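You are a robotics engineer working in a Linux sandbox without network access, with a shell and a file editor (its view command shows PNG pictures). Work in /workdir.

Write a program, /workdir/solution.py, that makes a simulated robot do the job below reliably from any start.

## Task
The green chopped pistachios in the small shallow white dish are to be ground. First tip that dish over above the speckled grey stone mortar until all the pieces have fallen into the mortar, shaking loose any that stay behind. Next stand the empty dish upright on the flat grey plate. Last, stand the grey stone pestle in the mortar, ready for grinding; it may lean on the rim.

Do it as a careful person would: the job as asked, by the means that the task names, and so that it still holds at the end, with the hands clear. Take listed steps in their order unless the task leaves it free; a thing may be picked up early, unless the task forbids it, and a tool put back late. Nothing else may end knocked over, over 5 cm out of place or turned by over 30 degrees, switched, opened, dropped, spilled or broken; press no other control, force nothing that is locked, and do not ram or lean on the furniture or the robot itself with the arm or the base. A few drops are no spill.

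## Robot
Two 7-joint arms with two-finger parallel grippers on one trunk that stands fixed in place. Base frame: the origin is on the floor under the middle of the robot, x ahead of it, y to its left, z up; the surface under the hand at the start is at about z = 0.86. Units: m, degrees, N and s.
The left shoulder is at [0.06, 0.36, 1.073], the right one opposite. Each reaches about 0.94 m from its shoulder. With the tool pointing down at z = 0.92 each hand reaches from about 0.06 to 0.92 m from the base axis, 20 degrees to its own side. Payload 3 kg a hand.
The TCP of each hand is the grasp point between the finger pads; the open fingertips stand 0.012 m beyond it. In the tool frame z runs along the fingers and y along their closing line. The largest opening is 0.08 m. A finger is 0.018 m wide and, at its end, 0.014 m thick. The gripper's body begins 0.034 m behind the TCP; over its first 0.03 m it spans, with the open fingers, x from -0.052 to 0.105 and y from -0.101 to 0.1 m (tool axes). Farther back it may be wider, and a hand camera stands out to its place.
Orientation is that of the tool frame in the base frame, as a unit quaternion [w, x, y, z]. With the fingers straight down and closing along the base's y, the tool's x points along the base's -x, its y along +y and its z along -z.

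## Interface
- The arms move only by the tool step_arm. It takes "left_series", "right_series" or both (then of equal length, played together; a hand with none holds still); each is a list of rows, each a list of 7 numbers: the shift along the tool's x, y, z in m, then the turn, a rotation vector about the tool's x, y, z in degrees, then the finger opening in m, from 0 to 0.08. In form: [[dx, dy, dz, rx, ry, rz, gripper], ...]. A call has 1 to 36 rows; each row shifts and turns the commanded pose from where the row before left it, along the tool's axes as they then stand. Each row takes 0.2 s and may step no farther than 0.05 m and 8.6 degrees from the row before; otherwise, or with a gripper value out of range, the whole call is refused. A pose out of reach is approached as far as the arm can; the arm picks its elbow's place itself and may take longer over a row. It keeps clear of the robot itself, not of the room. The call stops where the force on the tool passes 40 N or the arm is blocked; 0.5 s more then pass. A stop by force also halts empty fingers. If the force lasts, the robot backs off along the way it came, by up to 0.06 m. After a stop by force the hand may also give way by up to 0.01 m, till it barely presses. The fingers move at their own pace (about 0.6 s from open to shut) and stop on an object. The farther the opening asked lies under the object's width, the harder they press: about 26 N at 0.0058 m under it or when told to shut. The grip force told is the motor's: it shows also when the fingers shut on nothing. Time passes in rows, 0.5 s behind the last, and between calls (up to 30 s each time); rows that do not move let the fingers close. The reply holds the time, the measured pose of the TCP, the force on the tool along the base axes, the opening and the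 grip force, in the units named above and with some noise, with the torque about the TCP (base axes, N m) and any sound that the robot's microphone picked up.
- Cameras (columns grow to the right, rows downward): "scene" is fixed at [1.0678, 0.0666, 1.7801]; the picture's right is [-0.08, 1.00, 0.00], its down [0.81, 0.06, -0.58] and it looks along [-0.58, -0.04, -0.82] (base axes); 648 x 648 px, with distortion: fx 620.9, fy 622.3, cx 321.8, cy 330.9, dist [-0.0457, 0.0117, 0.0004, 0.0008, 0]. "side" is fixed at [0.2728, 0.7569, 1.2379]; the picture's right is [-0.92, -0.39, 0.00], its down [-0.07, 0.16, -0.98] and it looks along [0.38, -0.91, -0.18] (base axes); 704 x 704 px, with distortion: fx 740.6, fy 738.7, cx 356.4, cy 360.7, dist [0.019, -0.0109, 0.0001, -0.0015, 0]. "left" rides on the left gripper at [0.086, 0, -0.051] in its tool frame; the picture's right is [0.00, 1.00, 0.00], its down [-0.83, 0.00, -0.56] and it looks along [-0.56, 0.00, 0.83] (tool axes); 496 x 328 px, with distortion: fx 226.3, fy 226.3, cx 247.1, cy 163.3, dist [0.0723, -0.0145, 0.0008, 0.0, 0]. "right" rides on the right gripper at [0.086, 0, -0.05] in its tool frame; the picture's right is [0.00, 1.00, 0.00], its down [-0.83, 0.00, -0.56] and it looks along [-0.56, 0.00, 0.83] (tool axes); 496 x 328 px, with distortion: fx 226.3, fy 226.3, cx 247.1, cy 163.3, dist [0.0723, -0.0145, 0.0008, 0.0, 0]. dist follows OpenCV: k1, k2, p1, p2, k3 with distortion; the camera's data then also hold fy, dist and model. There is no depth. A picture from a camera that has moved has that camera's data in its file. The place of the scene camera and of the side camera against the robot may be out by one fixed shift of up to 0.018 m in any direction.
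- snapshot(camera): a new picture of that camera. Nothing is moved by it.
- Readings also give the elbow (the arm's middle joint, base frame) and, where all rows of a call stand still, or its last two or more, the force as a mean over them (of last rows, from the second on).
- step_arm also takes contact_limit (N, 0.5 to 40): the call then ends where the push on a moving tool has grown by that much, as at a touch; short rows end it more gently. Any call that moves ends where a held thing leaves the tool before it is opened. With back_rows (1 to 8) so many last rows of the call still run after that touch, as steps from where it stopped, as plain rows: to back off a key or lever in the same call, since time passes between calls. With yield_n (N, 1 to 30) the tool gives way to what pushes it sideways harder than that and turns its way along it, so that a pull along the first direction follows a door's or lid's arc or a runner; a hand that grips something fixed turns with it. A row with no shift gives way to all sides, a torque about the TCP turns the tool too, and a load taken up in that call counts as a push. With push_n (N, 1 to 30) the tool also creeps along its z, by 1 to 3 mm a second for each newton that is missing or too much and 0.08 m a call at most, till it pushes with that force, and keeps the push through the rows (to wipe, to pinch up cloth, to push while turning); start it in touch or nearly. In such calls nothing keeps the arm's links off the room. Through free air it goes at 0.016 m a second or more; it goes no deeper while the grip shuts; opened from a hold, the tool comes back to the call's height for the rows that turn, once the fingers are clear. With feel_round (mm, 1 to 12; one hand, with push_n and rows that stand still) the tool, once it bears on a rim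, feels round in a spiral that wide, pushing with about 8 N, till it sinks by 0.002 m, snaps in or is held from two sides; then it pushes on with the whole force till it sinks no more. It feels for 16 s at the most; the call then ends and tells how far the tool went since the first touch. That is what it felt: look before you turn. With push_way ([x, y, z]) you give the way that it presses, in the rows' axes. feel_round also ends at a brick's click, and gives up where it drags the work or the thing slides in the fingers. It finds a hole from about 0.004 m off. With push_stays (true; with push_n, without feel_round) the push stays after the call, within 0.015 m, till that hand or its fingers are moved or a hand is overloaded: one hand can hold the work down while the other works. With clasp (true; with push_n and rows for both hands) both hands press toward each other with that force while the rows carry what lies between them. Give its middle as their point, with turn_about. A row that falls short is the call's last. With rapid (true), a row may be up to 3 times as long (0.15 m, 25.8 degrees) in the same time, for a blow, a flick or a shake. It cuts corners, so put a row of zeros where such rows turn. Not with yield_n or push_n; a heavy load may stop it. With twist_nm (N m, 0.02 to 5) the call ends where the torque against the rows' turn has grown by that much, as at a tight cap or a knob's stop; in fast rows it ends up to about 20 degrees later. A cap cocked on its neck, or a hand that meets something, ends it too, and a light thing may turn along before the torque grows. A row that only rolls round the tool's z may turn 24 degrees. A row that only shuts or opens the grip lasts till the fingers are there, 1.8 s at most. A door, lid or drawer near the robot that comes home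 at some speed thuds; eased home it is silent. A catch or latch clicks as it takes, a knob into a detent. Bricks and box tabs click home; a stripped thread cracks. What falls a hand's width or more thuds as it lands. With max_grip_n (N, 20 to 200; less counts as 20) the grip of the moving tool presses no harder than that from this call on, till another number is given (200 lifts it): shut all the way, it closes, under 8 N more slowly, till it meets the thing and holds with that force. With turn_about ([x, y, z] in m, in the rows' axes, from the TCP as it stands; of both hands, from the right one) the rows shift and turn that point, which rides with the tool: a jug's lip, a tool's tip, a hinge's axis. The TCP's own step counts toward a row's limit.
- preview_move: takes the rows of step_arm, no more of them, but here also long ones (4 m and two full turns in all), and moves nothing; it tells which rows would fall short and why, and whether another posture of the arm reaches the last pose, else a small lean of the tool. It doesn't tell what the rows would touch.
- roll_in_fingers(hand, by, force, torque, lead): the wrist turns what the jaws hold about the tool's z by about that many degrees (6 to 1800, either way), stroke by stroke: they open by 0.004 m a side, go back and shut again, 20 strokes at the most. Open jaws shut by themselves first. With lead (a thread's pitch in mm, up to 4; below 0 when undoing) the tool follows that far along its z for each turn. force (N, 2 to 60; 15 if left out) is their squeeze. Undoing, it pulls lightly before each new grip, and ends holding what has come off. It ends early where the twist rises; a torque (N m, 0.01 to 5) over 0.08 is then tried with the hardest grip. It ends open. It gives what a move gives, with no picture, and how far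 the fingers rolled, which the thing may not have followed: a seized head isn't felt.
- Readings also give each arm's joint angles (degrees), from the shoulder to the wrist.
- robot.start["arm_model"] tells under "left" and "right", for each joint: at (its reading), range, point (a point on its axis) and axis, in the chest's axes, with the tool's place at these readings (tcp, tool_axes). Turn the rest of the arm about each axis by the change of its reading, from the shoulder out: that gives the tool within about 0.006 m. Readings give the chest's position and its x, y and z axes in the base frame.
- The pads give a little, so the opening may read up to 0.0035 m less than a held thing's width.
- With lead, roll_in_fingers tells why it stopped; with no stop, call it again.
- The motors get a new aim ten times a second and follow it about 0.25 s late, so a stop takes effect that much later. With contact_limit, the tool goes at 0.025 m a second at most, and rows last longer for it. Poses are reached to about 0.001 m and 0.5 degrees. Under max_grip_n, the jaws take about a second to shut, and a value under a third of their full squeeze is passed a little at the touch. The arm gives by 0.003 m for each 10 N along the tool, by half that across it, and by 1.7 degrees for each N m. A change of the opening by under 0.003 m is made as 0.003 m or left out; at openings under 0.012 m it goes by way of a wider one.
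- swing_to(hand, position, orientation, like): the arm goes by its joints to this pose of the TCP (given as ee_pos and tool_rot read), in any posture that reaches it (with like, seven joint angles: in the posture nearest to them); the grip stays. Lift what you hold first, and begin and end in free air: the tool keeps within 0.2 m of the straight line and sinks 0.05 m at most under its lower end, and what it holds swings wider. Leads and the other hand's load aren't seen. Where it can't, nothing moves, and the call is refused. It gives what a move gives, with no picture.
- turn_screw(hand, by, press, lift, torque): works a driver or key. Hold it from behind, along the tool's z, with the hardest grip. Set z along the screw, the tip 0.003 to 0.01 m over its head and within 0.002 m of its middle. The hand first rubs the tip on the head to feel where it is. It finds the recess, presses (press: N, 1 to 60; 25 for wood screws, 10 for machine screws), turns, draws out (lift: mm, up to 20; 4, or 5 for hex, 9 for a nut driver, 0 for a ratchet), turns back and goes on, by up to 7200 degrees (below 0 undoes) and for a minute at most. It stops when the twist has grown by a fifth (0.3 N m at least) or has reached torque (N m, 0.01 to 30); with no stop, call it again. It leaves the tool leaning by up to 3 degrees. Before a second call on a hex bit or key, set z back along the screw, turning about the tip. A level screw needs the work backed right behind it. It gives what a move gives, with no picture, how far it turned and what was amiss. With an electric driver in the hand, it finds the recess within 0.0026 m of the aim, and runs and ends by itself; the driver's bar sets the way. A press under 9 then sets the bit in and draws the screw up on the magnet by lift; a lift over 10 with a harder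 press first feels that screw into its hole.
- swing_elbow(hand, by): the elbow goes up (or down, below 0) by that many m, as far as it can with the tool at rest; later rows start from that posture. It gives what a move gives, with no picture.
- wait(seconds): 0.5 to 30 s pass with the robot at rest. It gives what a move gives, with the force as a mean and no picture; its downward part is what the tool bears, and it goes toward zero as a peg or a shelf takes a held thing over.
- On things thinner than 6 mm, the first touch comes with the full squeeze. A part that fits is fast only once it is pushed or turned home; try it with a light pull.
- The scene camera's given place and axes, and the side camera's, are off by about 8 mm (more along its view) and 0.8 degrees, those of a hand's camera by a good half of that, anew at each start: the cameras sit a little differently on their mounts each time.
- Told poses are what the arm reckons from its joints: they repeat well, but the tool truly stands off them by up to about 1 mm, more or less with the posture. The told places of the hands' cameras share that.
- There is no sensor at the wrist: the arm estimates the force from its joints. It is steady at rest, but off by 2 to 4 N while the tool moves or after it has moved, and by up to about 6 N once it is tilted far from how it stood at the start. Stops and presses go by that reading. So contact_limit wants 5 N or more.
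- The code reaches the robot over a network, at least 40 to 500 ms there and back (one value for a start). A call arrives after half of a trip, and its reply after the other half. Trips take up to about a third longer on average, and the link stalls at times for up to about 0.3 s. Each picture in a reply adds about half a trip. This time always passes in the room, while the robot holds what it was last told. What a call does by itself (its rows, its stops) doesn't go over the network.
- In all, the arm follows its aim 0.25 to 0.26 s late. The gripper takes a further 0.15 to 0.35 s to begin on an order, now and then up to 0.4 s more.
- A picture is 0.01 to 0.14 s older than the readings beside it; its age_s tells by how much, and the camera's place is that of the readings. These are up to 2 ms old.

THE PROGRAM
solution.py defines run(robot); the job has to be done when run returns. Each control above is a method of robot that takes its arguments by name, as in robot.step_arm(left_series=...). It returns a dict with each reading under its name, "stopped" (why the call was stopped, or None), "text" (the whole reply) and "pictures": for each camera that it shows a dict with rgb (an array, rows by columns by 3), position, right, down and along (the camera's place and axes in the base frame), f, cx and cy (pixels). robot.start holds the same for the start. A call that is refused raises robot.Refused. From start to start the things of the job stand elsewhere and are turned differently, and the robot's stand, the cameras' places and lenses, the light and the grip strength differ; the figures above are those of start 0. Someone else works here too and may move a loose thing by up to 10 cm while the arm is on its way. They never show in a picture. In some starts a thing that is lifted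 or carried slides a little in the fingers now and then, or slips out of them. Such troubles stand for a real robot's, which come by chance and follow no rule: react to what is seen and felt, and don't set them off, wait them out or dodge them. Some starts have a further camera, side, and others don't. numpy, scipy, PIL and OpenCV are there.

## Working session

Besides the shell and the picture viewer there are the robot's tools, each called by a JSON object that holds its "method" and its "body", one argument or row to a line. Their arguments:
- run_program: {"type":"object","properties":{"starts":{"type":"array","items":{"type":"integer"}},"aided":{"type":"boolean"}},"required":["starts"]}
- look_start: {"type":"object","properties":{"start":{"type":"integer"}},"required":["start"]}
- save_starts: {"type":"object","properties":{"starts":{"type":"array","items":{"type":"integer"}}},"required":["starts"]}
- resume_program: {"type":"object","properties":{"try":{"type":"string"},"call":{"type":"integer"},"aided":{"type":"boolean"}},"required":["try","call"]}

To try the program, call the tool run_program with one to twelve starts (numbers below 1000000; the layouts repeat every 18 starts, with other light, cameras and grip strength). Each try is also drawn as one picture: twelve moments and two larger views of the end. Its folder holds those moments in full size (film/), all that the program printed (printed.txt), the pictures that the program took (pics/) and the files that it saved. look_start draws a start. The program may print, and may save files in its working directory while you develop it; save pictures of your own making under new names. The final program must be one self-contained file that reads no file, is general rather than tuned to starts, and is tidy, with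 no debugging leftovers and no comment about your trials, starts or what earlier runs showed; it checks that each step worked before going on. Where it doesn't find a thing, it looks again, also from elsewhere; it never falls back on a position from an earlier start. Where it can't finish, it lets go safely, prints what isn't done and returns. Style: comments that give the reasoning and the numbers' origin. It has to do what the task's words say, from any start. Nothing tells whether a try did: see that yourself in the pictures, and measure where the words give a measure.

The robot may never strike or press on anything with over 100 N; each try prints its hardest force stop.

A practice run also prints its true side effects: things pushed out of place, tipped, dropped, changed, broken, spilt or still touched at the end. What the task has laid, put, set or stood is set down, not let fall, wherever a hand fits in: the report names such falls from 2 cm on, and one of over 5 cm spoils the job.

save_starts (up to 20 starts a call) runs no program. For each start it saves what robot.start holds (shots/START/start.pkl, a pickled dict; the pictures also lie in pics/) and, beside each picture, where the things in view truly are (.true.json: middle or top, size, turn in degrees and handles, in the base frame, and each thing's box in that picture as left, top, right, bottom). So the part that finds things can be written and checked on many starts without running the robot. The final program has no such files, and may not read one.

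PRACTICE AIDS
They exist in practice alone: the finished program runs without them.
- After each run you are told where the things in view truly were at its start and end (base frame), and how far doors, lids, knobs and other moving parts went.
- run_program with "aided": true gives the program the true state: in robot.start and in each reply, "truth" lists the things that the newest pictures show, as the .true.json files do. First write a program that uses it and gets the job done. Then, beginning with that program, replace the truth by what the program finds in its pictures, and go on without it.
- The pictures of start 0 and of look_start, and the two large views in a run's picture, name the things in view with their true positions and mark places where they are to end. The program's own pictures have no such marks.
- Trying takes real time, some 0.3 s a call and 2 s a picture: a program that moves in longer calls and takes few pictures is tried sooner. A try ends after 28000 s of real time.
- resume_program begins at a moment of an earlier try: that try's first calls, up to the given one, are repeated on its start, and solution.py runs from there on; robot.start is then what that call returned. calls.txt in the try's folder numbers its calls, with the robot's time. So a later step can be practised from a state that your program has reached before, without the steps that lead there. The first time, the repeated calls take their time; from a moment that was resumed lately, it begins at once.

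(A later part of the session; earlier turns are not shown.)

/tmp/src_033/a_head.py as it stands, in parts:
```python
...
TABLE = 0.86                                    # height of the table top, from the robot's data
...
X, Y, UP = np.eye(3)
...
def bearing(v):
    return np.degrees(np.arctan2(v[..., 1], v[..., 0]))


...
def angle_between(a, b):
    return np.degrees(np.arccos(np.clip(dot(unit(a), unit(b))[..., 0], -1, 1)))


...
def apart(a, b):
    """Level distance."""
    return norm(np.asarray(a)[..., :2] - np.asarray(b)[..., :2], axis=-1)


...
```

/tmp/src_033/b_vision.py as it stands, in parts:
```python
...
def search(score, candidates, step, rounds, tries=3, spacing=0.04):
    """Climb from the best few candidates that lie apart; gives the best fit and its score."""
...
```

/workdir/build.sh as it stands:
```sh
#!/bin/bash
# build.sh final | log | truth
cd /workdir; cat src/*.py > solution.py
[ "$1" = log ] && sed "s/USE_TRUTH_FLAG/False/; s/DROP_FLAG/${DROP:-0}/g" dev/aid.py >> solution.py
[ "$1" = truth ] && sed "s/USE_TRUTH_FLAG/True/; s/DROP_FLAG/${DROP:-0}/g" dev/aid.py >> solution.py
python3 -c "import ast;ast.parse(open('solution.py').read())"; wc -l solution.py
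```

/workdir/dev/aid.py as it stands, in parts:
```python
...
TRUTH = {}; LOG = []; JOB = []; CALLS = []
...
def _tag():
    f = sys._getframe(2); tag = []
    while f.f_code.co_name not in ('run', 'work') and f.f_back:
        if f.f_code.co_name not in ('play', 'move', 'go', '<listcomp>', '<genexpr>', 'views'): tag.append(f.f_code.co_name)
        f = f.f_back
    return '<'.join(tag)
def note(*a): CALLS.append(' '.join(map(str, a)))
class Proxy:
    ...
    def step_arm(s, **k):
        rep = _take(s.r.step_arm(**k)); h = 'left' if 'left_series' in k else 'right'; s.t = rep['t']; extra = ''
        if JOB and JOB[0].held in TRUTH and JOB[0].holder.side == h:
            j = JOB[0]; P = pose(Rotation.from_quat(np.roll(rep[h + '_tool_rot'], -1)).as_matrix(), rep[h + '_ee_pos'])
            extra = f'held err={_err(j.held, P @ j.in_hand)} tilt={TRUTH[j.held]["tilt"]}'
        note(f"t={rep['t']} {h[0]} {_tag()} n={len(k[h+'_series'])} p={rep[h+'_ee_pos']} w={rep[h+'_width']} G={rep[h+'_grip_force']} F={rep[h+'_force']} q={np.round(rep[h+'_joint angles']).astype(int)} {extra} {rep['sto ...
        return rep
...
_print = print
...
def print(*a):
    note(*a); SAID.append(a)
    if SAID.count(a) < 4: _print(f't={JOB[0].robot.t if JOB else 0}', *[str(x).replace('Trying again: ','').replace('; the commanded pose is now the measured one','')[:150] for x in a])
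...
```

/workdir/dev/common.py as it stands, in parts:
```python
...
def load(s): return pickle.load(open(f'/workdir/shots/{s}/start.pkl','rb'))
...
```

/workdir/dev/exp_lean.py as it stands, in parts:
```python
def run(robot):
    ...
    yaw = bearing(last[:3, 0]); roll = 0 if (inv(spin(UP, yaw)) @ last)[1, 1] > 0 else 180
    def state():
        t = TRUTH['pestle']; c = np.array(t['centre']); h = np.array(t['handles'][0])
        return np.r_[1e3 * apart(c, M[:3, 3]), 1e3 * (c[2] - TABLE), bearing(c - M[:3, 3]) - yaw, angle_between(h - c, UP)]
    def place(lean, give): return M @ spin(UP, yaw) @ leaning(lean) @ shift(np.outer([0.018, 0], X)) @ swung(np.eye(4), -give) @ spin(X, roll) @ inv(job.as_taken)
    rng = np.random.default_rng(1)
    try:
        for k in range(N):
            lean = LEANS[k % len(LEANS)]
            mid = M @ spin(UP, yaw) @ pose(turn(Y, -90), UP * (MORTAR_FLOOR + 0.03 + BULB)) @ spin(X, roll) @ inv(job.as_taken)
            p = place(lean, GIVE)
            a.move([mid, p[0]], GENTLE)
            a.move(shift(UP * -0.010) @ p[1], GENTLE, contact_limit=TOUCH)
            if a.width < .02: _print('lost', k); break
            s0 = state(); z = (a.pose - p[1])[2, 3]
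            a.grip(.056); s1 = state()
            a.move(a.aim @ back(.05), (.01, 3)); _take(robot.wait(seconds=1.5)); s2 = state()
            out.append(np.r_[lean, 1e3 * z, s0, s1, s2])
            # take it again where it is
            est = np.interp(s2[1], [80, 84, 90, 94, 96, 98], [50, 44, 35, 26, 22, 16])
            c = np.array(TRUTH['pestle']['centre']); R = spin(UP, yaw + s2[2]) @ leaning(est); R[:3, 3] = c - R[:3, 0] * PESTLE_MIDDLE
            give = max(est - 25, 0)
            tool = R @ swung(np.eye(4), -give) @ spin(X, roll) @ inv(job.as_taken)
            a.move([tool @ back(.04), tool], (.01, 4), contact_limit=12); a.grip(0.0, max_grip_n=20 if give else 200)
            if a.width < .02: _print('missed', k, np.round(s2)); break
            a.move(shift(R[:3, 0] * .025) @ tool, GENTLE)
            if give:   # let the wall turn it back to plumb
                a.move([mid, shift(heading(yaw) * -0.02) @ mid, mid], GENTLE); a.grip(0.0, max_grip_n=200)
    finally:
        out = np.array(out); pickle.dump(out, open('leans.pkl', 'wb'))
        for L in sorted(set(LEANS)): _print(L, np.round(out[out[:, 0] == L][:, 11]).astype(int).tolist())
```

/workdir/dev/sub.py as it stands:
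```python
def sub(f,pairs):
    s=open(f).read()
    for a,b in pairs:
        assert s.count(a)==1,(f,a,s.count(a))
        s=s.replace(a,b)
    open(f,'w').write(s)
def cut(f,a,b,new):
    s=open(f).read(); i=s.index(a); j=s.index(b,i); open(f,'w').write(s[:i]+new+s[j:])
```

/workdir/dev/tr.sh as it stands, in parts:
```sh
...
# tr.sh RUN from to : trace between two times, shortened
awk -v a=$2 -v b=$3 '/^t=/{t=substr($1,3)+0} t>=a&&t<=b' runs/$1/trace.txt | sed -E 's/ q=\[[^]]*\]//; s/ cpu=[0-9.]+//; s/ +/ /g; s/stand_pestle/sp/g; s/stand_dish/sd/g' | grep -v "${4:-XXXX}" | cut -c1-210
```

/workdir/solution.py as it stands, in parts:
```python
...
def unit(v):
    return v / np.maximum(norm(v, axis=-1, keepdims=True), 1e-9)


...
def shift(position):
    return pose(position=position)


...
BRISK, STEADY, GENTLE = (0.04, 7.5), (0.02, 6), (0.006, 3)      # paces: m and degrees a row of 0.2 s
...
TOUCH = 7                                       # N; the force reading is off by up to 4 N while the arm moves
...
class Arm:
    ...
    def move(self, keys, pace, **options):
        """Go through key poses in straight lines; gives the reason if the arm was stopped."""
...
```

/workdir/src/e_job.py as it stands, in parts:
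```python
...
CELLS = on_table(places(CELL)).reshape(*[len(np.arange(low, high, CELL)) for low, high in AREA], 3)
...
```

{"method": "run_program", "body": {
  "starts": [83,84,85,86,87,88,89,90,91,92]
}}

```text
start 83: the program ran to its end; ended at 207 s after 150 calls; force stops 0; side effects: something was spilt; picture: runs/036_start83/film.png
truly, at the start (base frame, m): dish of chopped pistachios middle [0.861, 0.221, 0.875], turned -135.0 degrees; mortar middle [0.686, 0.021, 0.905], turned 170.0 degrees; side plate middle [0.611, -0.3, 0.87], turned 88.0 degrees; pestle middle [0.692, 0.172, 0.879], turned 168.0 degrees; mortar top [0.686, 0.021, 0.884], turned 170.0 degrees; pinch bowl middle [0.863, -0.161, 0.881], turned -90.0 degrees
truly, at the end (base frame, m): dish of chopped pistachios middle [0.612, -0.305, 0.881], turned -176.0 degrees; mortar middle [0.686, 0.021, 0.905], turned 170.0 degrees; side plate middle [0.611, -0.3, 0.87], turned 88.0 degrees; pestle middle [0.685, 0.062, 0.955], turned -91.0 degrees; mortar top [0.686, 0.021, 0.884], turned 170.0 degrees; pinch bowl middle [0.863, -0.161, 0.881], turned -90.0 degrees
truly, parts that move: kitchen scale tare button slides from 0 (shut) to 2 (open) mm: -0 at the start, -0 to -0 on the way, -0 at the end; utensil drawer slides from 0 (shut) to 340 (open) mm: 0 at the start, 0 to 0 on the way, 0 at the end
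Trying again: the dish has shifted in the fingers.
Trying again: the left arm stopped: stopped in row 19 (left hand): the held thing left the tool; the commanded pose is now the measured one.
The job is done.

start 84: the program ran to its end; ended at 161 s after 97 calls; force stops 0; side effects: none; picture: runs/036_start84/film.png
truly, at the start (base frame, m): dish of chopped pistachios middle [0.923, 0.226, 0.875], turned 108.0 degrees; mortar middle [0.762, 0.055, 0.905], turned -61.0 degrees; side plate middle [0.598, -0.368, 0.87], turned 101.0 degrees; pestle middle [0.717, 0.338, 0.879], turned -13.0 degrees; mortar top [0.762, 0.055, 0.884], turned -61.0 degrees
truly, at the end (base frame, m): dish of chopped pistachios middle [0.6, -0.371, 0.881], turned 89.0 degrees; mortar middle [0.762, 0.055, 0.905], turned -61.0 degrees; side plate middle [0.598, -0.368, 0.87], turned 101.0 degrees; pestle middle [0.723, 0.064, 0.954], turned -15.0 degrees; mortar top [0.762, 0.055, 0.884], turned -61.0 degrees
truly, parts that move: kitchen scale tare button slides from 0 (shut) to 2 (open) mm: -0 at the start, -0 to -0 on the way, -0 at the end; utensil drawer slides from 0 (shut) to 340 (open) mm: 0 at the start, 0 to 0 on the way, 0 at the end; linen drawer slides from 0 (shut) to 340 (open) mm: 0 at the start, 0 to 0 on the way, 0 at the end
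The job is done.

start 85: the program ran to its end; ended at 132 s after 85 calls; force stops 0; side effects: none; picture: runs/036_start85/film.png
truly, at the start (base frame, m): dish of chopped pistachios middle [0.801, 0.288, 0.875], turned 100.0 degrees; mortar middle [0.671, 0.025, 0.905], turned -119.0 degrees; side plate middle [0.63, -0.246, 0.87], turned 18.0 degrees; pestle middle [0.603, 0.384, 0.879], turned 120.0 degrees; mortar top [0.671, 0.025, 0.884], turned -119.0 degrees
truly, at the end (base frame, m): dish of chopped pistachios middle [0.629, -0.245, 0.881], turned -48.0 degrees; mortar middle [0.671, 0.025, 0.905], turned -119.0 degrees; side plate middle [0.63, -0.246, 0.87], turned 18.0 degrees; pestle middle [0.66, 0.063, 0.954], turned -76.0 degrees; mortar top [0.671, 0.025, 0.884], turned -119.0 degrees
truly, parts that move: utensil drawer slides from 0 (shut) to 340 (open) mm: 0 at the start, 0 to 0 on the way, 0 at the end; kitchen scale tare button slides from 0 (shut) to 2 (open) mm: -0 at the start, -0 to -0 on the way, -0 at the end
The job is done.

start 86: the program ran to its end; ended at 116 s after 83 calls; force stops 0; side effects: none; picture: runs/036_start86/film.png
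truly, at the start (base frame, m): dish of chopped pistachios middle [0.709, 0.114, 0.875], turned -4.0 degrees; mortar middle [0.558, 0.146, 0.905], turned -168.0 degrees; side plate middle [0.537, -0.203, 0.87], turned 105.0 degrees; pestle middle [0.661, 0.326, 0.879], turned -13.0 degrees; mortar top [0.558, 0.146, 0.884], turned -168.0 degrees
truly, at the end (base frame, m): dish of chopped pistachios middle [0.537, -0.197, 0.881], turned 166.0 degrees; mortar middle [0.558, 0.146, 0.905], turned -168.0 degrees; side plate middle [0.537, -0.203, 0.87], turned 105.0 degrees; pestle middle [0.597, 0.136, 0.953], turned 165.0 degrees; mortar top [0.558, 0.146, 0.884], turned -168.0 degrees
truly, parts that move: utensil drawer slides from 0 (shut) to 340 (open) mm: 0 at the start, 0 to 0 on the way, 0 at the end; kitchen scale tare button slides from 0 (shut) to 2 (open) mm: -0 at the start, -0 to -0 on the way, -0 at the end
The job is done.

start 87: the program ran to its end; ended at 174 s after 96 calls; force stops 0; side effects: none; picture: runs/036_start87/film.png
truly, at the start (base frame, m): dish of chopped pistachios middle [0.907, 0.287, 0.875], turned -47.0 degrees; mortar middle [0.787, 0.108, 0.905], turned 20.0 degrees; side plate middle [0.601, -0.173, 0.87], turned -136.0 degrees; pestle middle [0.597, 0.374, 0.879], turned 107.0 degrees
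truly, at the end (base frame, m): dish of chopped pistachios middle [0.603, -0.168, 0.881], turned -112.0 degrees; mortar middle [0.787, 0.108, 0.905], turned 20.0 degrees; side plate middle [0.601, -0.173, 0.87], turned -136.0 degrees; pestle middle [0.778, 0.147, 0.954], turned -75.0 degrees
truly, parts that move: kitchen scale tare button slides from 0 (shut) to 2 (open) mm: -0 at the start, -0 to -0 on the way, -0 at the end; utensil drawer slides from 0 (shut) to 340 (open) mm: 0 at the start, 0 to 0 on the way, 0 at the end
The job is done.

start 88: the program ran to its end; ended at 166 s after 96 calls; force stops 0; side effects: none; picture: runs/036_start88/film.png
truly, at the start (base frame, m): dish of chopped pistachios middle [0.769, 0.018, 0.875], turned -91.0 degrees; mortar middle [0.608, 0.159, 0.905], turned -170.0 degrees; side plate middle [0.482, -0.375, 0.87], turned 76.0 degrees; pestle middle [0.722, 0.216, 0.879], turned 95.0 degrees; mortar top [0.608, 0.159, 0.884], turned -170.0 degrees
truly, at the end (base frame, m): dish of chopped pistachios middle [0.481, -0.37, 0.881], turned -164.0 degrees; mortar middle [0.608, 0.159, 0.905], turned -170.0 degrees; side plate middle [0.482, -0.375, 0.87], turned 76.0 degrees; pestle middle [0.629, 0.194, 0.954], turned -121.0 degrees; mortar top [0.608, 0.159, 0.884], turned -170.0 degrees
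truly, parts that move: kitchen scale tare button slides from 0 (shut) to 2 (open) mm: -0 at the start, -0 to -0 on the way, -0 at the end
The job is done.

start 89: the program ran to its end; ended at 156 s after 111 calls; force stops 0; side effects: none; picture: runs/036_start89/film.png
truly, at the start (base frame, m): dish of chopped pistachios middle [0.781, 0.105, 0.875], turned 132.0 degrees; mortar middle [0.605, 0.083, 0.905], turned -164.0 degrees; side plate middle [0.547, -0.174, 0.87], turned 100.0 degrees; pestle middle [0.784, 0.28, 0.879], turned 158.0 degrees; mortar top [0.605, 0.083, 0.884], turned -164.0 degrees
truly, at the end (base frame, m): dish of chopped pistachios middle [0.545, -0.174, 0.881], turned 76.0 degrees; mortar middle [0.605, 0.083, 0.905], turned -164.0 degrees; side plate middle [0.547, -0.174, 0.87], turned 100.0 degrees; pestle middle [0.625, 0.081, 0.944], turned 166.0 degrees; mortar top [0.605, 0.083, 0.884], turned -164.0 degrees
truly, parts that move: utensil drawer slides from 0 (shut) to 340 (open) mm: 0 at the start, 0 to 0 on the way, 0 at the end; kitchen scale tare button slides from 0 (shut) to 2 (open) mm: -0 at the start, -0 to -0 on the way, -0 at the end
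Trying again: the pestle is no longer where it was.
The job is done.

start 90: the program ran to its end; ended at 147 s after 83 calls; force stops 0; side effects: none; picture: runs/036_start90/film.png
truly, at the start (base frame, m): dish of chopped pistachios middle [0.782, 0.055, 0.875], turned 9.0 degrees; mortar middle [0.546, 0.083, 0.905], turned 17.0 degrees; side plate middle [0.545, -0.225, 0.87], turned 159.0 degrees; pestle middle [0.776, 0.217, 0.879], turned 166.0 degrees; mortar top [0.546, 0.083, 0.884], turned 17.0 degrees
truly, at the end (base frame, m): dish of chopped pistachios middle [0.544, -0.224, 0.881], turned -5.0 degrees; mortar middle [0.546, 0.083, 0.905], turned 17.0 degrees; side plate middle [0.545, -0.225, 0.87], turned 159.0 degrees; pestle middle [0.563, 0.092, 0.944], turned -149.0 degrees; mortar top [0.546, 0.083, 0.884], turned 17.0 degrees
truly, parts that move: utensil drawer slides from 0 (shut) to 340 (open) mm: 0 at the start, 0 to 0 on the way, 0 at the end; kitchen scale tare button slides from 0 (shut) to 2 (open) mm: -0 at the start, -0 to -0 on the way, -0 at the end
The job is done.

start 91: the program ran to its end; ended at 215 s after 156 calls; force stops 0; side effects: none; picture: runs/036_start91/film.png
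truly, at the start (base frame, m): dish of chopped pistachios middle [0.902, 0.285, 0.875], turned 21.0 degrees; mortar middle [0.542, 0.06, 0.905], turned -108.0 degrees; side plate middle [0.542, -0.156, 0.87], turned -80.0 degrees; pestle middle [0.706, 0.179, 0.879], turned -96.0 degrees; mortar top [0.542, 0.06, 0.884], turned -108.0 degrees
truly, at the end (base frame, m): dish of chopped pistachios middle [0.545, -0.16, 0.881], turned -88.0 degrees; mortar middle [0.542, 0.06, 0.905], turned -108.0 degrees; side plate middle [0.542, -0.156, 0.87], turned -80.0 degrees; pestle middle [0.542, 0.02, 0.953], turned 90.0 degrees; mortar top [0.542, 0.06, 0.884], turned -108.0 degrees; pinch bowl middle [0.863, -0.111, 0.881], turned -90.0 degrees; mixing bowl middle [0.9, -0.3, 0.919], turned -90.0 degrees; fluted ramekin middle [0.937, -0.08, 0.879], turned -90.0 degrees
truly, parts that move: kitchen scale tare button slides from 0 (shut) to 2 (open) mm: -0 at the start, -0 to -0 on the way, -0 at the end; utensil drawer slides from 0 (shut) to 340 (open) mm: 0 at the start, 0 to 0 on the way, 0 at the end
Trying again: the dish has shifted in the fingers.
Trying again: the left arm stopped: stopped in row 4 (left hand): the held thing left the tool; the commanded pose is now the measured one.
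Trying again: the left arm stopped: stopped in row 15 (left hand): the held thing left the tool; the commanded pose is now the measured one.
Trying again: the left arm stopped: it fell short.
The job is done.

start 92: the program ran to its end; ended at 150 s after 101 calls; force stops 0; side effects: pestle on the floor; picture: runs/036_start92/film.png
truly, at the start (base frame, m): dish of chopped pistachios middle [0.871, 0.272, 0.875], turned 4.0 degrees; mortar middle [0.602, 0.093, 0.905], turned 108.0 degrees; side plate middle [0.652, -0.226, 0.87], turned -101.0 degrees; pestle middle [0.581, 0.333, 0.879], turned -28.0 degrees; mortar top [0.602, 0.093, 0.884], turned 108.0 degrees
truly, at the end (base frame, m): dish of chopped pistachios middle [0.653, -0.221, 0.881], turned -85.0 degrees; mortar middle [0.602, 0.093, 0.905], turned 108.0 degrees; side plate middle [0.652, -0.226, 0.87], turned -101.0 degrees; pestle middle [0.443, 0.246, 0.017], turned 149.0 degrees; mortar top [0.602, 0.093, 0.884], turned 108.0 degrees
truly, parts that move: kitchen scale tare button slides from 0 (shut) to 2 (open) mm: -0 at the start, -0 to -0 on the way, -0 at the end; utensil drawer slides from 0 (shut) to 340 (open) mm: 0 at the start, 0 to 0 on the way, 0 at the end
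Trying again: the left arm stopped: stopped in row 32 (left hand): the held thing left the tool; the commanded pose is now the measured one.
Trying again: the pestle does not show where it was.
Giving up: the pestle cannot be found.
Not done: the pestle does not stand in the mortar.
```

View /workdir/runs/036_start83/film.png

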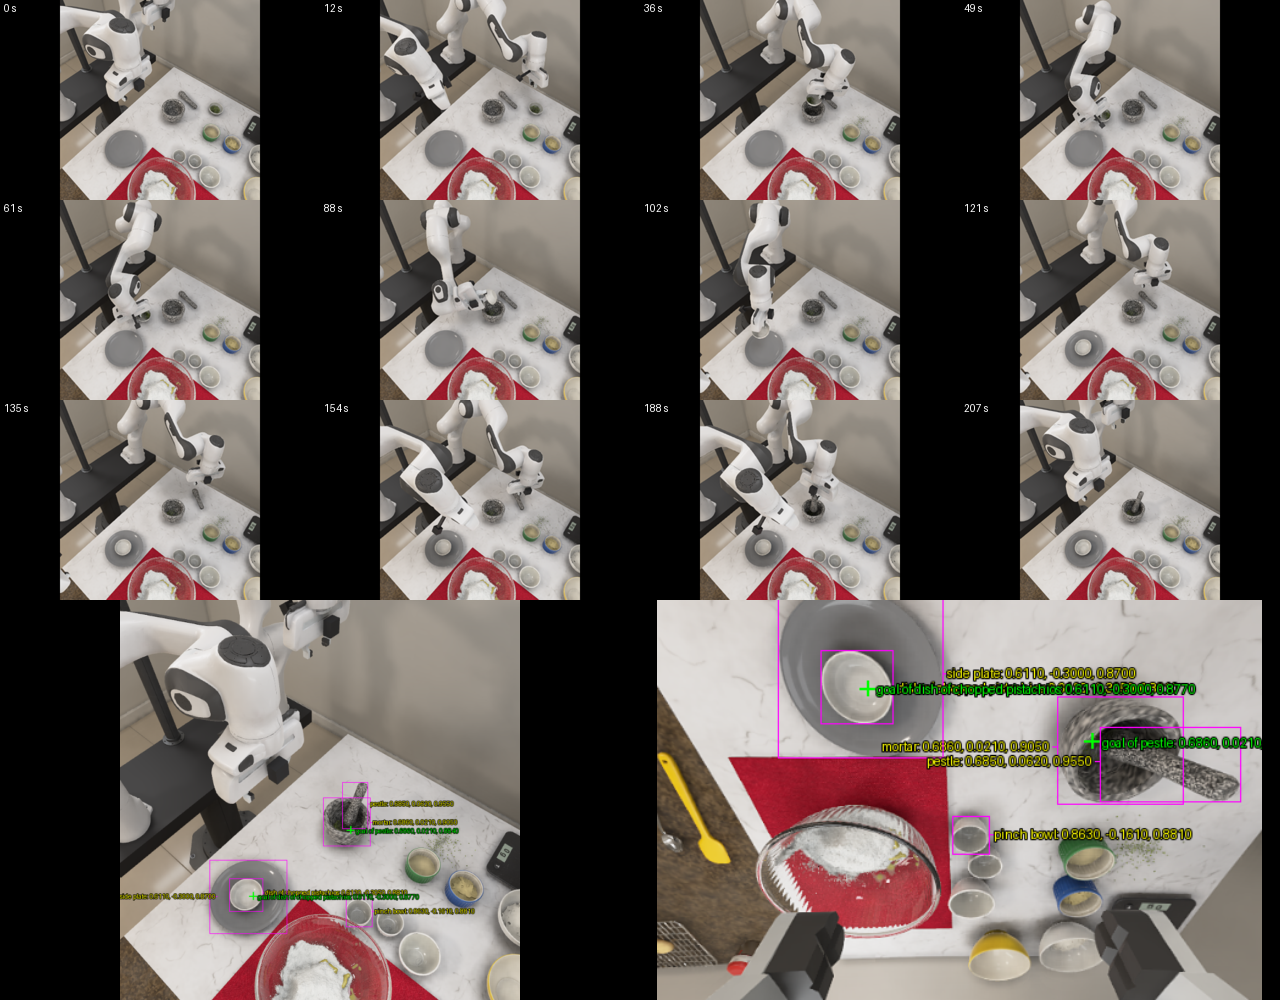

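View /workdir/runs/036_start92/film.png

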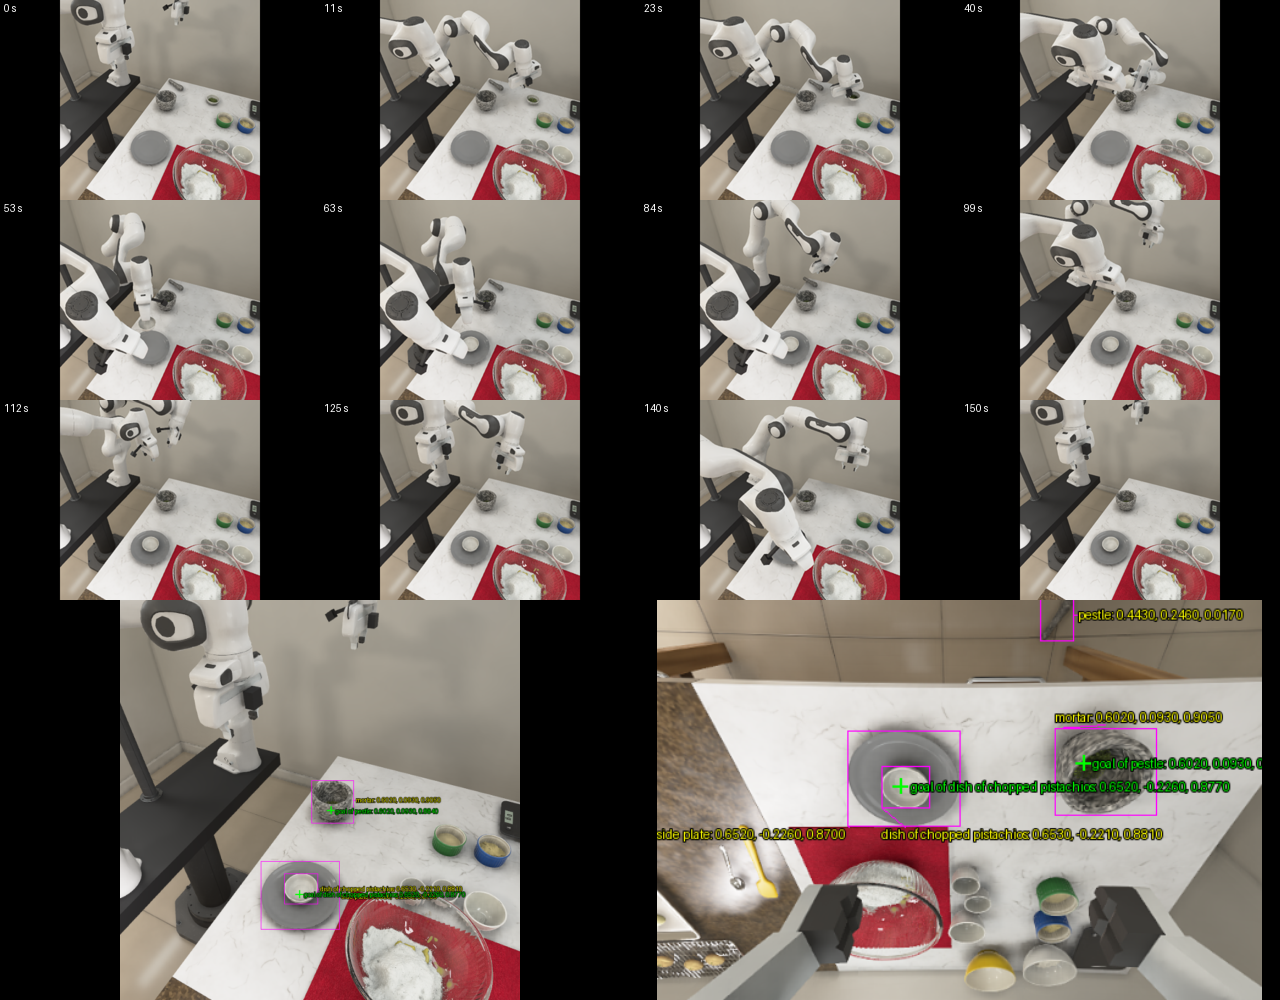

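```bash
cd /workdir; ls runs/036_start83/pics | grep png | tr '\n' ' '; echo; sed -n 1,45p runs/036_start83/calls.txt | cut -c1-160
```

```text
000_left.png 000_right.png 000_scene.png 000_side.png 008_left.png 010_left.png 016_left.png 022_left.png 023_right.png 033_left.png 035_left.png 042_left.png 043_right.png 048_left.png 050_left.png 060_left.png 064_left.png 065_right.png 067_left.png 068_right.png 071_left.png 073_left.png 074_right.png 080_left.png 081_right.png 084_left.png 085_right.png 092_left.png 093_left.png 094_right.png 100_left.png 102_left.png 112_left.png 113_right.png 119_left.png 122_left.png 131_left.png 132_right.png 136_left.png 139_left.png 146_left.png 150_left.png 151_right.png 155_left.png 156_right.png 162_left.png 163_right.png 168_left.png 169_right.png 170_left.png 171_right.png 172_left.png 173_right.png 174_left.png 175_right.png 
1 4.0 s preview_move
2 6.4 s step_arm
3 6.5 s preview_move
4 10.9 s step_arm
5 12.5 s step_arm
6 12.6 s snapshot
7 14.3 s step_arm
8 14.4 s snapshot
9 15.2 s step_arm
10 17.4 s step_arm
11 18.6 s step_arm
12 20.2 s step_arm
13 20.3 s snapshot
14 20.8 s preview_move
15 23.1 s step_arm
16 23.2 s preview_move
17 28.2 s step_arm
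18 28.3 s snapshot
19 28.6 s snapshot
20 29.8 s step_arm
21 30.7 s step_arm
22 31.7 s step_arm
23 31.9 s preview_move
24 36.0 s step_arm
25 36.1 s preview_move
26 42.5 s step_arm
27 42.6 s snapshot
28 44.4 s step_arm
29 44.5 s snapshot
30 45.5 s step_arm
31 47.2 s step_arm
32 48.8 s step_arm
33 50.4 s step_arm
34 51.8 s step_arm
35 51.9 s snapshot
36 52.0 s snapshot
37 52.8 s preview_move
38 55.4 s step_arm
39 56.1 s step_arm
40 56.2 s snapshot
41 58.1 s step_arm
42 58.2 s snapshot
43 59.1 s step_arm
44 61.3 s step_arm
45 62.5 s step_arm
```

```bash
cd /workdir; python - <<'EOF'
import cv2, numpy as np
ims=[cv2.imread(f'runs/036_start83/pics/{n}.png') for n in ('010_left','016_left','022_left','023_right','033_left','050_left')]
cv2.imwrite('pics/a.png', np.vstack([np.hstack(ims[:3]), np.hstack(ims[3:])]))
EOF
```

```text
(no output)
```

View /workdir/pics/a.png

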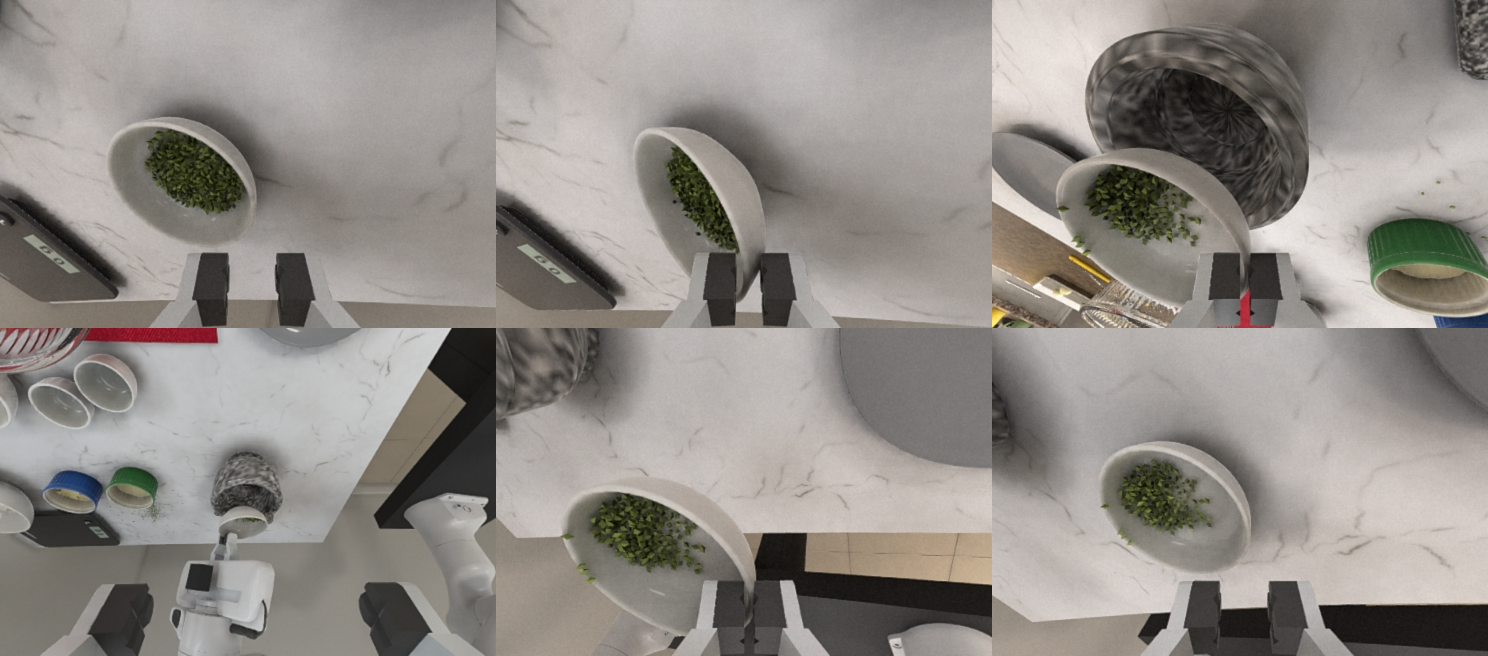

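```bash
cd /workdir
export OMP_NUM_THREADS=1; cat > dev/drops.py <<'EOF'
import re, glob, sys, pickle, numpy as np, os
for r in sorted(glob.glob('runs/0[123]*')):
    if not os.path.exists(r + '/log.pkl') or not os.path.exists(r + '/trace.txt'): continue
    T = [l for l in open(r + '/trace.txt').read().split('\n') if l.startswith('t=')]
    hits = [l for l in T if 'left the tool' in l or 'held thing l' in l]
    if not hits: continue
    L = pickle.load(open(r + '/log.pkl', 'rb'))
    for l in hits:
        if 'pestle' not in l.split()[2]: continue
        t = float(l.split()[0][2:]); p = np.array(eval(re.search(r' p=(\[[^]]*\])', l).group(1)))
        if p[2] < .95: continue
        try: after = [e['truth']['pestle'] for e in L if isinstance(e, dict) and e.get('t', 0) > t + 1 and 'pestle' in e['truth']]
        except Exception: continue
        if not after: print(r[5:], t, 'no view'); continue
        c = np.array(after[min(1, len(after) - 1)]['centre'])
        print(r[5:].replace('_start', 's'), l.split()[2][:14], 'tcp', np.round(p, 2), '->', np.round(c, 2), 'd %.2f' % np.linalg.norm((c - p)[:2]))
EOF
python dev/drops.py
```

```text
015s11 take<stand_pes tcp [0.67 0.28 0.97] -> [0.68 0.28 0.88] d 0.01
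015s3 take<stand_pes tcp [0.52 0.2  0.96] -> [0.51 0.16 0.88] d 0.04
024s7 set_out<carry< tcp [0.73 0.22 1.14] -> [0.67 0.2  0.88] d 0.07
025s58 set_out<carry< tcp [0.73 0.29 1.14] -> [0.75 0.29 0.94] d 0.02
027s66 take<stand_pes tcp [0.71 0.34 0.98] -> [0.71 0.34 0.88] d 0.01
027s70 take<stand_pes tcp [0.8  0.25 1.01] -> [0.78 0.18 0.88] d 0.07
028s70 take<stand_pes tcp [0.8  0.25 1.01] -> [0.78 0.18 0.88] d 0.07
034s56 take<stand_pes tcp [0.55 0.35 0.96] -> [0.58 0.33 0.88] d 0.03
034s70 take<stand_pes tcp [0.81 0.29 1.01] -> [0.78 0.23 0.88] d 0.07
```

```bash
cd /workdir; python - <<'EOF'
import pickle, numpy as np, glob
for f in sorted(glob.glob('src/*.py')): exec(open(f).read())
for r in sorted(glob.glob('runs/034*'))+sorted(glob.glob('runs/028*')):
    low, tall, inl = pickle.load(open(r+'/maps.pkl','rb'))
    P = CELLS[inl>0]
    print(r, np.round(P[:,:2].min(0),2), np.round(P[:,:2].max(0),2))
EOF
grep -n "left the tool" -B1 -A1 runs/034_start70/trace.txt | cut -c1-250 | head; ls runs/036_start92/pics | grep png | tr '\n' ' '
```

```text
runs/034_start56 [ 0.51 -0.5 ] [1.1  0.41]
runs/034_start65 [ 0.46 -0.55] [1.1  0.35]
runs/034_start7 [ 0.46 -0.49] [1.1 0.4]
runs/034_start70 [ 0.42 -0.55] [1.1  0.35]
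runs/034_start78 [ 0.51 -0.5 ] [1.1  0.41]
runs/034_start80 [ 0.46 -0.54] [1.1  0.36]
runs/034_start81 [ 0.46 -0.43] [1.1  0.41]
runs/034_start82 [ 0.49 -0.35] [1.1  0.41]
runs/028_start65 [ 0.46 -0.55] [1.1  0.35]
runs/028_start68 [ 0.41 -0.27] [1.1  0.46]
runs/028_start69 [ 0.51 -0.45] [1.1  0.46]
runs/028_start70 [ 0.42 -0.55] [1.1  0.35]
runs/028_start72 [ 0.45 -0.45] [1.1  0.45]
runs/028_start73 [ 0.46 -0.5 ] [1.1  0.41]
runs/028_start74 [ 0.51 -0.5 ] [1.1 0.4]
runs/028_start75 [ 0.46 -0.55] [1.1  0.36]
64-t=106.0 l grip<take<stand_pestle n=1 p=[0.7802, 0.2191, 0.8765] w=0.0274 G=22.4 F=[0.2, 0.5, -0.3] q=[ 19  46 -10  80   6  55  78]   
65:t=112.6 l take<stand_pestle n=36 p=[0.808, 0.2937, 1.0058] w=0.0 G=16.6 F=[1.3, 0.5, -1.8] q=[ 12  42 -11  66   8  72  71] held err=[31.4 76.5 64.6] tilt=72 stopped in row 30 (left hand): the held thing left the tool; the commanded pose is now the
66:Trying again: the left arm stopped: stopped in row 30 (left hand): the held thing left the tool; the commanded pose is now the measured one.
67-t=113.6 l grip<recover n=1 p=[0.808, 0.2939, 1.0058] w=0.0 G=16.2 F=[1.5, -0.1, -1.8] q=[ 12  42 -11  66   8  72  71] held err=[31.4 76.7 64.6] tilt=72  
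000_left.png 000_right.png 000_scene.png 000_side.png 008_left.png 010_left.png 020_left.png 026_left.png 027_right.png 029_left.png 030_right.png 033_left.png 035_left.png 036_right.png 042_left.png 043_right.png 046_left.png 047_right.png 055_left.png 056_left.png 057_right.png 062_left.png 064_left.png 072_left.png 073_right.png 080_left.png 081_left.png 082_right.png 086_left.png 090_right.png 094_left.png 097_right.png 103_left.png 107_right.png 110_left.png 114_right.png 118_right.png 
```

```bash
cd /workdir; python - <<'EOF'
exec(open('dev/sub.py').read())
sub('dev/aid.py', [("""        note(f"t={rep['t']} {h[0]} {_tag()} n=""", """        if 'pestle' in TRUTH and 'mortar' in TRUTH and apart(TRUTH['pestle']['centre'], TRUTH['mortar']['centre']) < .06:
            c, m, hd = (np.array(v) for v in (TRUTH['pestle']['centre'], TRUTH['mortar']['centre'], TRUTH['pestle']['handles'][0]))
            extra += f' PES r={1e3 * apart(c, m):.0f} z={1e3 * (c[2] - TABLE):.0f} az={bearing(c - m):.0f} ln={angle_between(hd - c, UP):.0f} lz={bearing(hd - c):.0f}'
        note(f"t={rep['t']} {h[0]} {_tag()} n=""")])
EOF
./build.sh log
```

```text
1616 solution.py
```

{"method": "run_program", "body": {
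  "starts": [89,90,91],
  "aided": true
}}

```text
start 89: the program ran to its end; ended at 144 s after 103 calls; force stops 0; side effects: none; picture: runs/037_start89/film.png
truly, at the start (base frame, m): dish of chopped pistachios middle [0.781, 0.105, 0.875], turned 132.0 degrees; mortar middle [0.605, 0.083, 0.905], turned -164.0 degrees; side plate middle [0.547, -0.174, 0.87], turned 100.0 degrees; pestle middle [0.784, 0.28, 0.879], turned 158.0 degrees; mortar top [0.605, 0.083, 0.884], turned -164.0 degrees
truly, at the end (base frame, m): dish of chopped pistachios middle [0.548, -0.173, 0.881], turned 76.0 degrees; mortar middle [0.605, 0.083, 0.905], turned -164.0 degrees; side plate middle [0.547, -0.174, 0.87], turned 100.0 degrees; pestle middle [0.625, 0.081, 0.944], turned 166.0 degrees; mortar top [0.605, 0.083, 0.884], turned -164.0 degrees
truly, parts that move: utensil drawer slides from 0 (shut) to 340 (open) mm: 0 at the start, 0 to 0 on the way, 0 at the end; kitchen scale tare button slides from 0 (shut) to 2 (open) mm: -0 at the start, -0 to -0 on the way, -0 at the end
t=143.0 The job is done.
pestle lean 44 radial 20

start 90: the program ran to its end; ended at 166 s after 91 calls; force stops 0; side effects: none; picture: runs/037_start90/film.png
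truly, at the start (base frame, m): dish of chopped pistachios middle [0.782, 0.055, 0.875], turned 9.0 degrees; mortar middle [0.546, 0.083, 0.905], turned 17.0 degrees; side plate middle [0.545, -0.225, 0.87], turned 159.0 degrees; pestle middle [0.776, 0.217, 0.879], turned 166.0 degrees; mortar top [0.546, 0.083, 0.884], turned 17.0 degrees
truly, at the end (base frame, m): dish of chopped pistachios middle [0.544, -0.224, 0.881], turned -5.0 degrees; mortar middle [0.546, 0.083, 0.905], turned 17.0 degrees; side plate middle [0.545, -0.225, 0.87], turned 159.0 degrees; pestle middle [0.582, 0.085, 0.954], turned -175.0 degrees; mortar top [0.546, 0.083, 0.884], turned 17.0 degrees
truly, parts that move: utensil drawer slides from 0 (shut) to 340 (open) mm: 0 at the start, 0 to 0 on the way, 0 at the end; kitchen scale tare button slides from 0 (shut) to 2 (open) mm: -0 at the start, -0 to -0 on the way, -0 at the end
t=87.2 the pestle is no longer where it was.
t=159.4 The job is done.
pestle lean 27 radial 36

start 91: the program ran to its end; ended at 139 s after 90 calls; force stops 0; side effects: none; picture: runs/037_start91/film.png
truly, at the start (base frame, m): dish of chopped pistachios middle [0.902, 0.285, 0.875], turned 21.0 degrees; mortar middle [0.542, 0.06, 0.905], turned -108.0 degrees; side plate middle [0.542, -0.156, 0.87], turned -80.0 degrees; pestle middle [0.706, 0.179, 0.879], turned -96.0 degrees; mortar top [0.542, 0.06, 0.884], turned -108.0 degrees
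truly, at the end (base frame, m): dish of chopped pistachios middle [0.547, -0.159, 0.881], turned -83.0 degrees; mortar middle [0.542, 0.06, 0.905], turned -108.0 degrees; side plate middle [0.542, -0.156, 0.87], turned -80.0 degrees; pestle middle [0.541, 0.02, 0.954], turned 90.0 degrees; mortar top [0.542, 0.06, 0.884], turned -108.0 degrees
truly, parts that move: kitchen scale tare button slides from 0 (shut) to 2 (open) mm: -0 at the start, -0 to -0 on the way, -0 at the end; utensil drawer slides from 0 (shut) to 340 (open) mm: 0 at the start, 0 to 0 on the way, 0 at the end
t=135.0 The job is done.
pestle lean 27 radial 40
```

```bash
cd /workdir; for s in 89 90 91; do grep -E 'PES|held pestle|find mortar' runs/037_start$s/trace.txt | sed -E 's/ q=\[[^]]*\]//; s/ cpu=[0-9.]+//; s/ +/ /g; s/stand_pestle/sp/g' | tail -15 | cut -c1-190; echo; done
```

```text
 find mortar #11 right q=2.22 err=[-0.2 -2.5 0. ] p=[0.605 0.081 0.86 ]
 held pestle #25 q=1.00 err=[ 4.8 -1.8 -1. ] moved=[-29.6 0. 2.6]
t=122.7 l set_out<carry<sp n=13 p=[0.5987, 0.0826, 1.1179] w=0.0272 G=26.5 F=[-2.1, 0.5, -1.0] held err=[ 4.7 -1.4 -1.3] tilt=88 PES r=4 z=193 az=-166 ln=10 lz=-22 
 find mortar #26 left q=1.13 err=[-0.5 0.5 0. ] p=[0.604 0.084 0.86 ]
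t=123.8 l sp n=1 p=[0.5989, 0.0856, 1.1181] w=0.0272 G=26.3 F=[-1.8, -0.6, -1.8] held err=[ 4.9 -1.4 -2.1] tilt=88 PES r=4 z=194 az=153 ln=11 lz=-22 
t=126.8 l sp n=11 p=[0.5971, 0.0856, 1.0565] w=0.0272 G=26.1 F=[-1.1, -0.6, -1.6] held err=[ 4.1 -1.4 -1.7] tilt=88 PES r=5 z=132 az=158 ln=8 lz=-27 
 find mortar #28 left q=1.13 err=[0.5 0. 0. ] p=[0.606 0.083 0.86 ]
t=130.6 l sp n=14 p=[0.6668, 0.0671, 1.033] w=0.0272 G=26.8 F=[-3.0, 2.4, -0.8] held err=[12.7 -3.4 -6.1] tilt=65 PES r=42 z=113 az=-14 ln=31 lz=-15 
t=132.5 l lower<sp n=5 p=[0.6627, 0.0675, 1.0111] w=0.0272 G=26.8 F=[-0.2, 2.5, -1.5] held err=[17.2 -4.6 -9.1] tilt=61 PES r=34 z=94 az=-15 ln=35 lz=-16 stopped in row 5 (left hand): the fo
t=133.7 l grip<release<sp n=1 p=[0.6627, 0.0675, 1.0113] w=0.0563 G=0.0 F=[0.0, 2.2, 0.2] PES r=20 z=84 az=-6 ln=53 lz=-15 
t=135.2 l release<sp n=5 p=[0.6751, 0.0649, 1.0595] w=0.0563 G=0.1 F=[-2.3, 0.4, -1.4] PES r=20 z=84 az=-6 ln=53 lz=-15 
t=136.2 l release<sp n=2 p=[0.6562, 0.0737, 1.0885] w=0.0563 G=0.0 F=[-0.9, 1.6, -2.7] PES r=20 z=84 az=-6 ln=53 lz=-15 
t=137.8 l swing_home<retire<inspect n=4 p=[0.6257, 0.0873, 1.1593] w=0.0563 G=0.0 F=[-0.5, 1.1, -0.2] PES r=20 z=84 az=-6 ln=53 lz=-15 
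 find mortar #34 left q=0.80 err=[-5.8 -0.5 0. ] p=[0.599 0.083 0.86 ]
 find mortar #35 right q=1.32 err=[-3.2 2.5 0. ] p=[0.602 0.086 0.86 ]

 find mortar #10 left q=0.13 err=[20. -1.5 0. ] p=[0.566 0.082 0.86 ]
 find mortar #11 right q=2.15 err=[-1.5 -3. 0. ] p=[0.544 0.08 0.86 ]
 held pestle #23 q=1.00 err=[-1.7 -2.5 -1.2] moved=[-24.7 0. 6.2]
t=131.0 l set_out<carry<sp n=13 p=[0.538, 0.0789, 1.1166] w=0.0274 G=26.1 F=[-0.8, -0.4, -2.0] held err=[-1.6 -2.2 -1.4] tilt=93 PES r=2 z=192 az=-63 ln=4 lz=-63 
 find mortar #24 left q=1.41 err=[ 0.2 -0.7 0. ] p=[0.546 0.082 0.86 ]
t=133.8 l sp n=1 p=[0.5401, 0.0813, 1.1163] w=0.0274 G=25.5 F=[0.2, -0.1, -2.9] held err=[-1.6 -1.9 -0.7] tilt=93 PES r=3 z=191 az=0 ln=4 lz=-63 
t=137.1 l sp n=11 p=[0.5386, 0.0826, 1.056] w=0.0274 G=25.7 F=[0.8, 0.7, -2.1] held err=[-1.5 -2.1 -1. ] tilt=92 PES r=2 z=131 az=63 ln=4 lz=-63 
 find mortar #26 left q=1.85 err=[ 0.2 -0.5 0. ] p=[0.546 0.083 0.86 ]
t=142.5 l sp n=14 p=[0.6101, 0.083, 1.0328] w=0.0274 G=25.6 F=[-1.4, -1.9, -0.4] held err=[12.2 -2.7 -5.1] tilt=84 PES r=44 z=112 az=4 ln=28 lz=-12 
t=144.8 l lower<sp n=5 p=[0.6046, 0.0829, 1.0136] w=0.0274 G=25.5 F=[0.1, -1.7, -2.6] held err=[14.8 -2.8 -6.3] tilt=83 PES r=36 z=94 az=5 ln=30 lz=-11 stopped in row 5 (left hand): the forc
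t=146.4 l grip<release<sp n=1 p=[0.6046, 0.0828, 1.0141] w=0.0564 G=0.1 F=[0.2, -1.8, -0.2] PES r=36 z=94 az=3 ln=32 lz=-7 
t=148.4 l release<sp n=5 p=[0.6095, 0.0832, 1.0634] w=0.0564 G=0.2 F=[1.4, -0.5, -0.5] PES r=36 z=94 az=3 ln=33 lz=-7 
t=149.8 l release<sp n=2 p=[0.6096, 0.0826, 1.0933] w=0.0564 G=0.0 F=[1.8, 0.9, 0.3] PES r=36 z=94 az=3 ln=33 lz=-7 
t=153.0 l swing_home<retire<inspect n=4 p=[0.6094, 0.0829, 1.1596] w=0.0564 G=0.0 F=[-0.7, -0.5, -2.6] PES r=36 z=94 az=3 ln=33 lz=-7 
 find mortar #33 right q=1.69 err=[-1.2 1.3 0. ] p=[0.545 0.084 0.86 ]

 find mortar #10 left q=0.59 err=[ 0.8 -2.5 0. ] p=[0.543 0.058 0.86 ]
 find mortar #11 right q=1.89 err=[ 4.3 -4. 0. ] p=[0.546 0.056 0.86 ]
 held pestle #21 q=1.00 err=[ 0.7 -2.7 -1.1] moved=[16.4 -0. 4.7]
t=111.9 l set_out<carry<sp n=13 p=[0.5457, 0.0488, 1.1175] w=0.0272 G=42.2 F=[-0.6, -2.2, -0.5] held err=[ 0.5 -2.8 -1. ] tilt=94 PES r=3 z=193 az=-18 ln=2 lz=90 
 find mortar #22 left q=1.60 err=[ 0.8 -2.5 0. ] p=[0.543 0.058 0.86 ]
t=113.8 l sp n=1 p=[0.543, 0.0509, 1.117] w=0.0272 G=42.3 F=[1.2, -2.7, -1.0] held err=[ 0.8 -2.7 -1.5] tilt=94 PES r=1 z=193 az=90 ln=4 lz=90 
t=117.0 l sp n=11 p=[0.5429, 0.0498, 1.0562] w=0.0272 G=42.4 F=[1.8, -0.6, -2.4] held err=[ 0.8 -2.7 -1.3] tilt=94 PES r=0 z=132 az=0 ln=4 lz=90 
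 find mortar #24 left q=1.16 err=[ 0.5 -2.2 0. ] p=[0.543 0.058 0.86 ]
t=121.5 l sp n=14 p=[0.5425, -0.0205, 1.029] w=0.0274 G=42.5 F=[1.0, 1.0, -1.4] held err=[ 0.3 -12.6 -5.2] tilt=117 PES r=46 z=112 az=-90 ln=20 lz=-90 
t=123.5 l lower<sp n=5 p=[0.5423, -0.0156, 1.0111] w=0.0272 G=42.2 F=[1.2, -1.5, -1.6] held err=[ 1.1 -13.9 -5.1] tilt=118 PES r=40 z=94 az=-91 ln=19 lz=-84 stopped in row 5 (left hand): the
t=124.9 l grip<release<sp n=1 p=[0.5423, -0.0157, 1.0112] w=0.0562 G=0.1 F=[1.1, -2.2, 0.3] PES r=40 z=94 az=-91 ln=20 lz=-84 
t=126.6 l release<sp n=5 p=[0.5421, -0.0366, 1.0558] w=0.0562 G=0.2 F=[1.1, -0.7, -2.1] PES r=40 z=94 az=-91 ln=20 lz=-84 
t=127.8 l release<sp n=2 p=[0.5426, -0.037, 1.0927] w=0.0562 G=0.1 F=[0.5, -2.4, -0.5] PES r=40 z=94 az=-91 ln=20 lz=-84 
t=130.1 l swing_home<retire<inspect n=4 p=[0.5425, -0.0363, 1.1594] w=0.0562 G=0.0 F=[0.5, -2.4, -1.4] PES r=40 z=94 az=-91 ln=20 lz=-84 
 find mortar #30 left q=1.33 err=[1.3 1.5 0. ] p=[0.543 0.062 0.86 ]
```

```bash
cd /workdir; python - <<'EOF'
exec(open('dev/sub.py').read())
sub('dev/exp_lean.py', [
("lean = LEANS[k % len(LEANS)]", "code = LEANS[k % len(LEANS)]; lean = abs(code)"),
("a.move(shift(UP * -0.010) @ p[1], GENTLE, contact_limit=TOUCH)", "a.move(shift(unit((p[1] - p[0])[:3, 3]) * 0.010) @ p[1], (.002, 3) if code > 0 else GENTLE, contact_limit=TOUCH)"),
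("out.append(np.r_[lean, 1e3 * z,", "out.append(np.r_[code, 1e3 * z,"),
("_print(L, np.round(out[out[:, 0] == L][:, 11]).astype(int).tolist())", "_print(L, ' '.join(f'{o[1]:.0f}/{o[2]:.0f}/{o[11]:.0f}' for o in out[out[:, 0] == L]))"),
])
EOF
./build.sh log; (echo 'N=24; LEANS=[23,-23,21,25,-25,19]; GIVE=12'; cat dev/exp_lean.py) >> solution.py
```

```text
1616 solution.py
```

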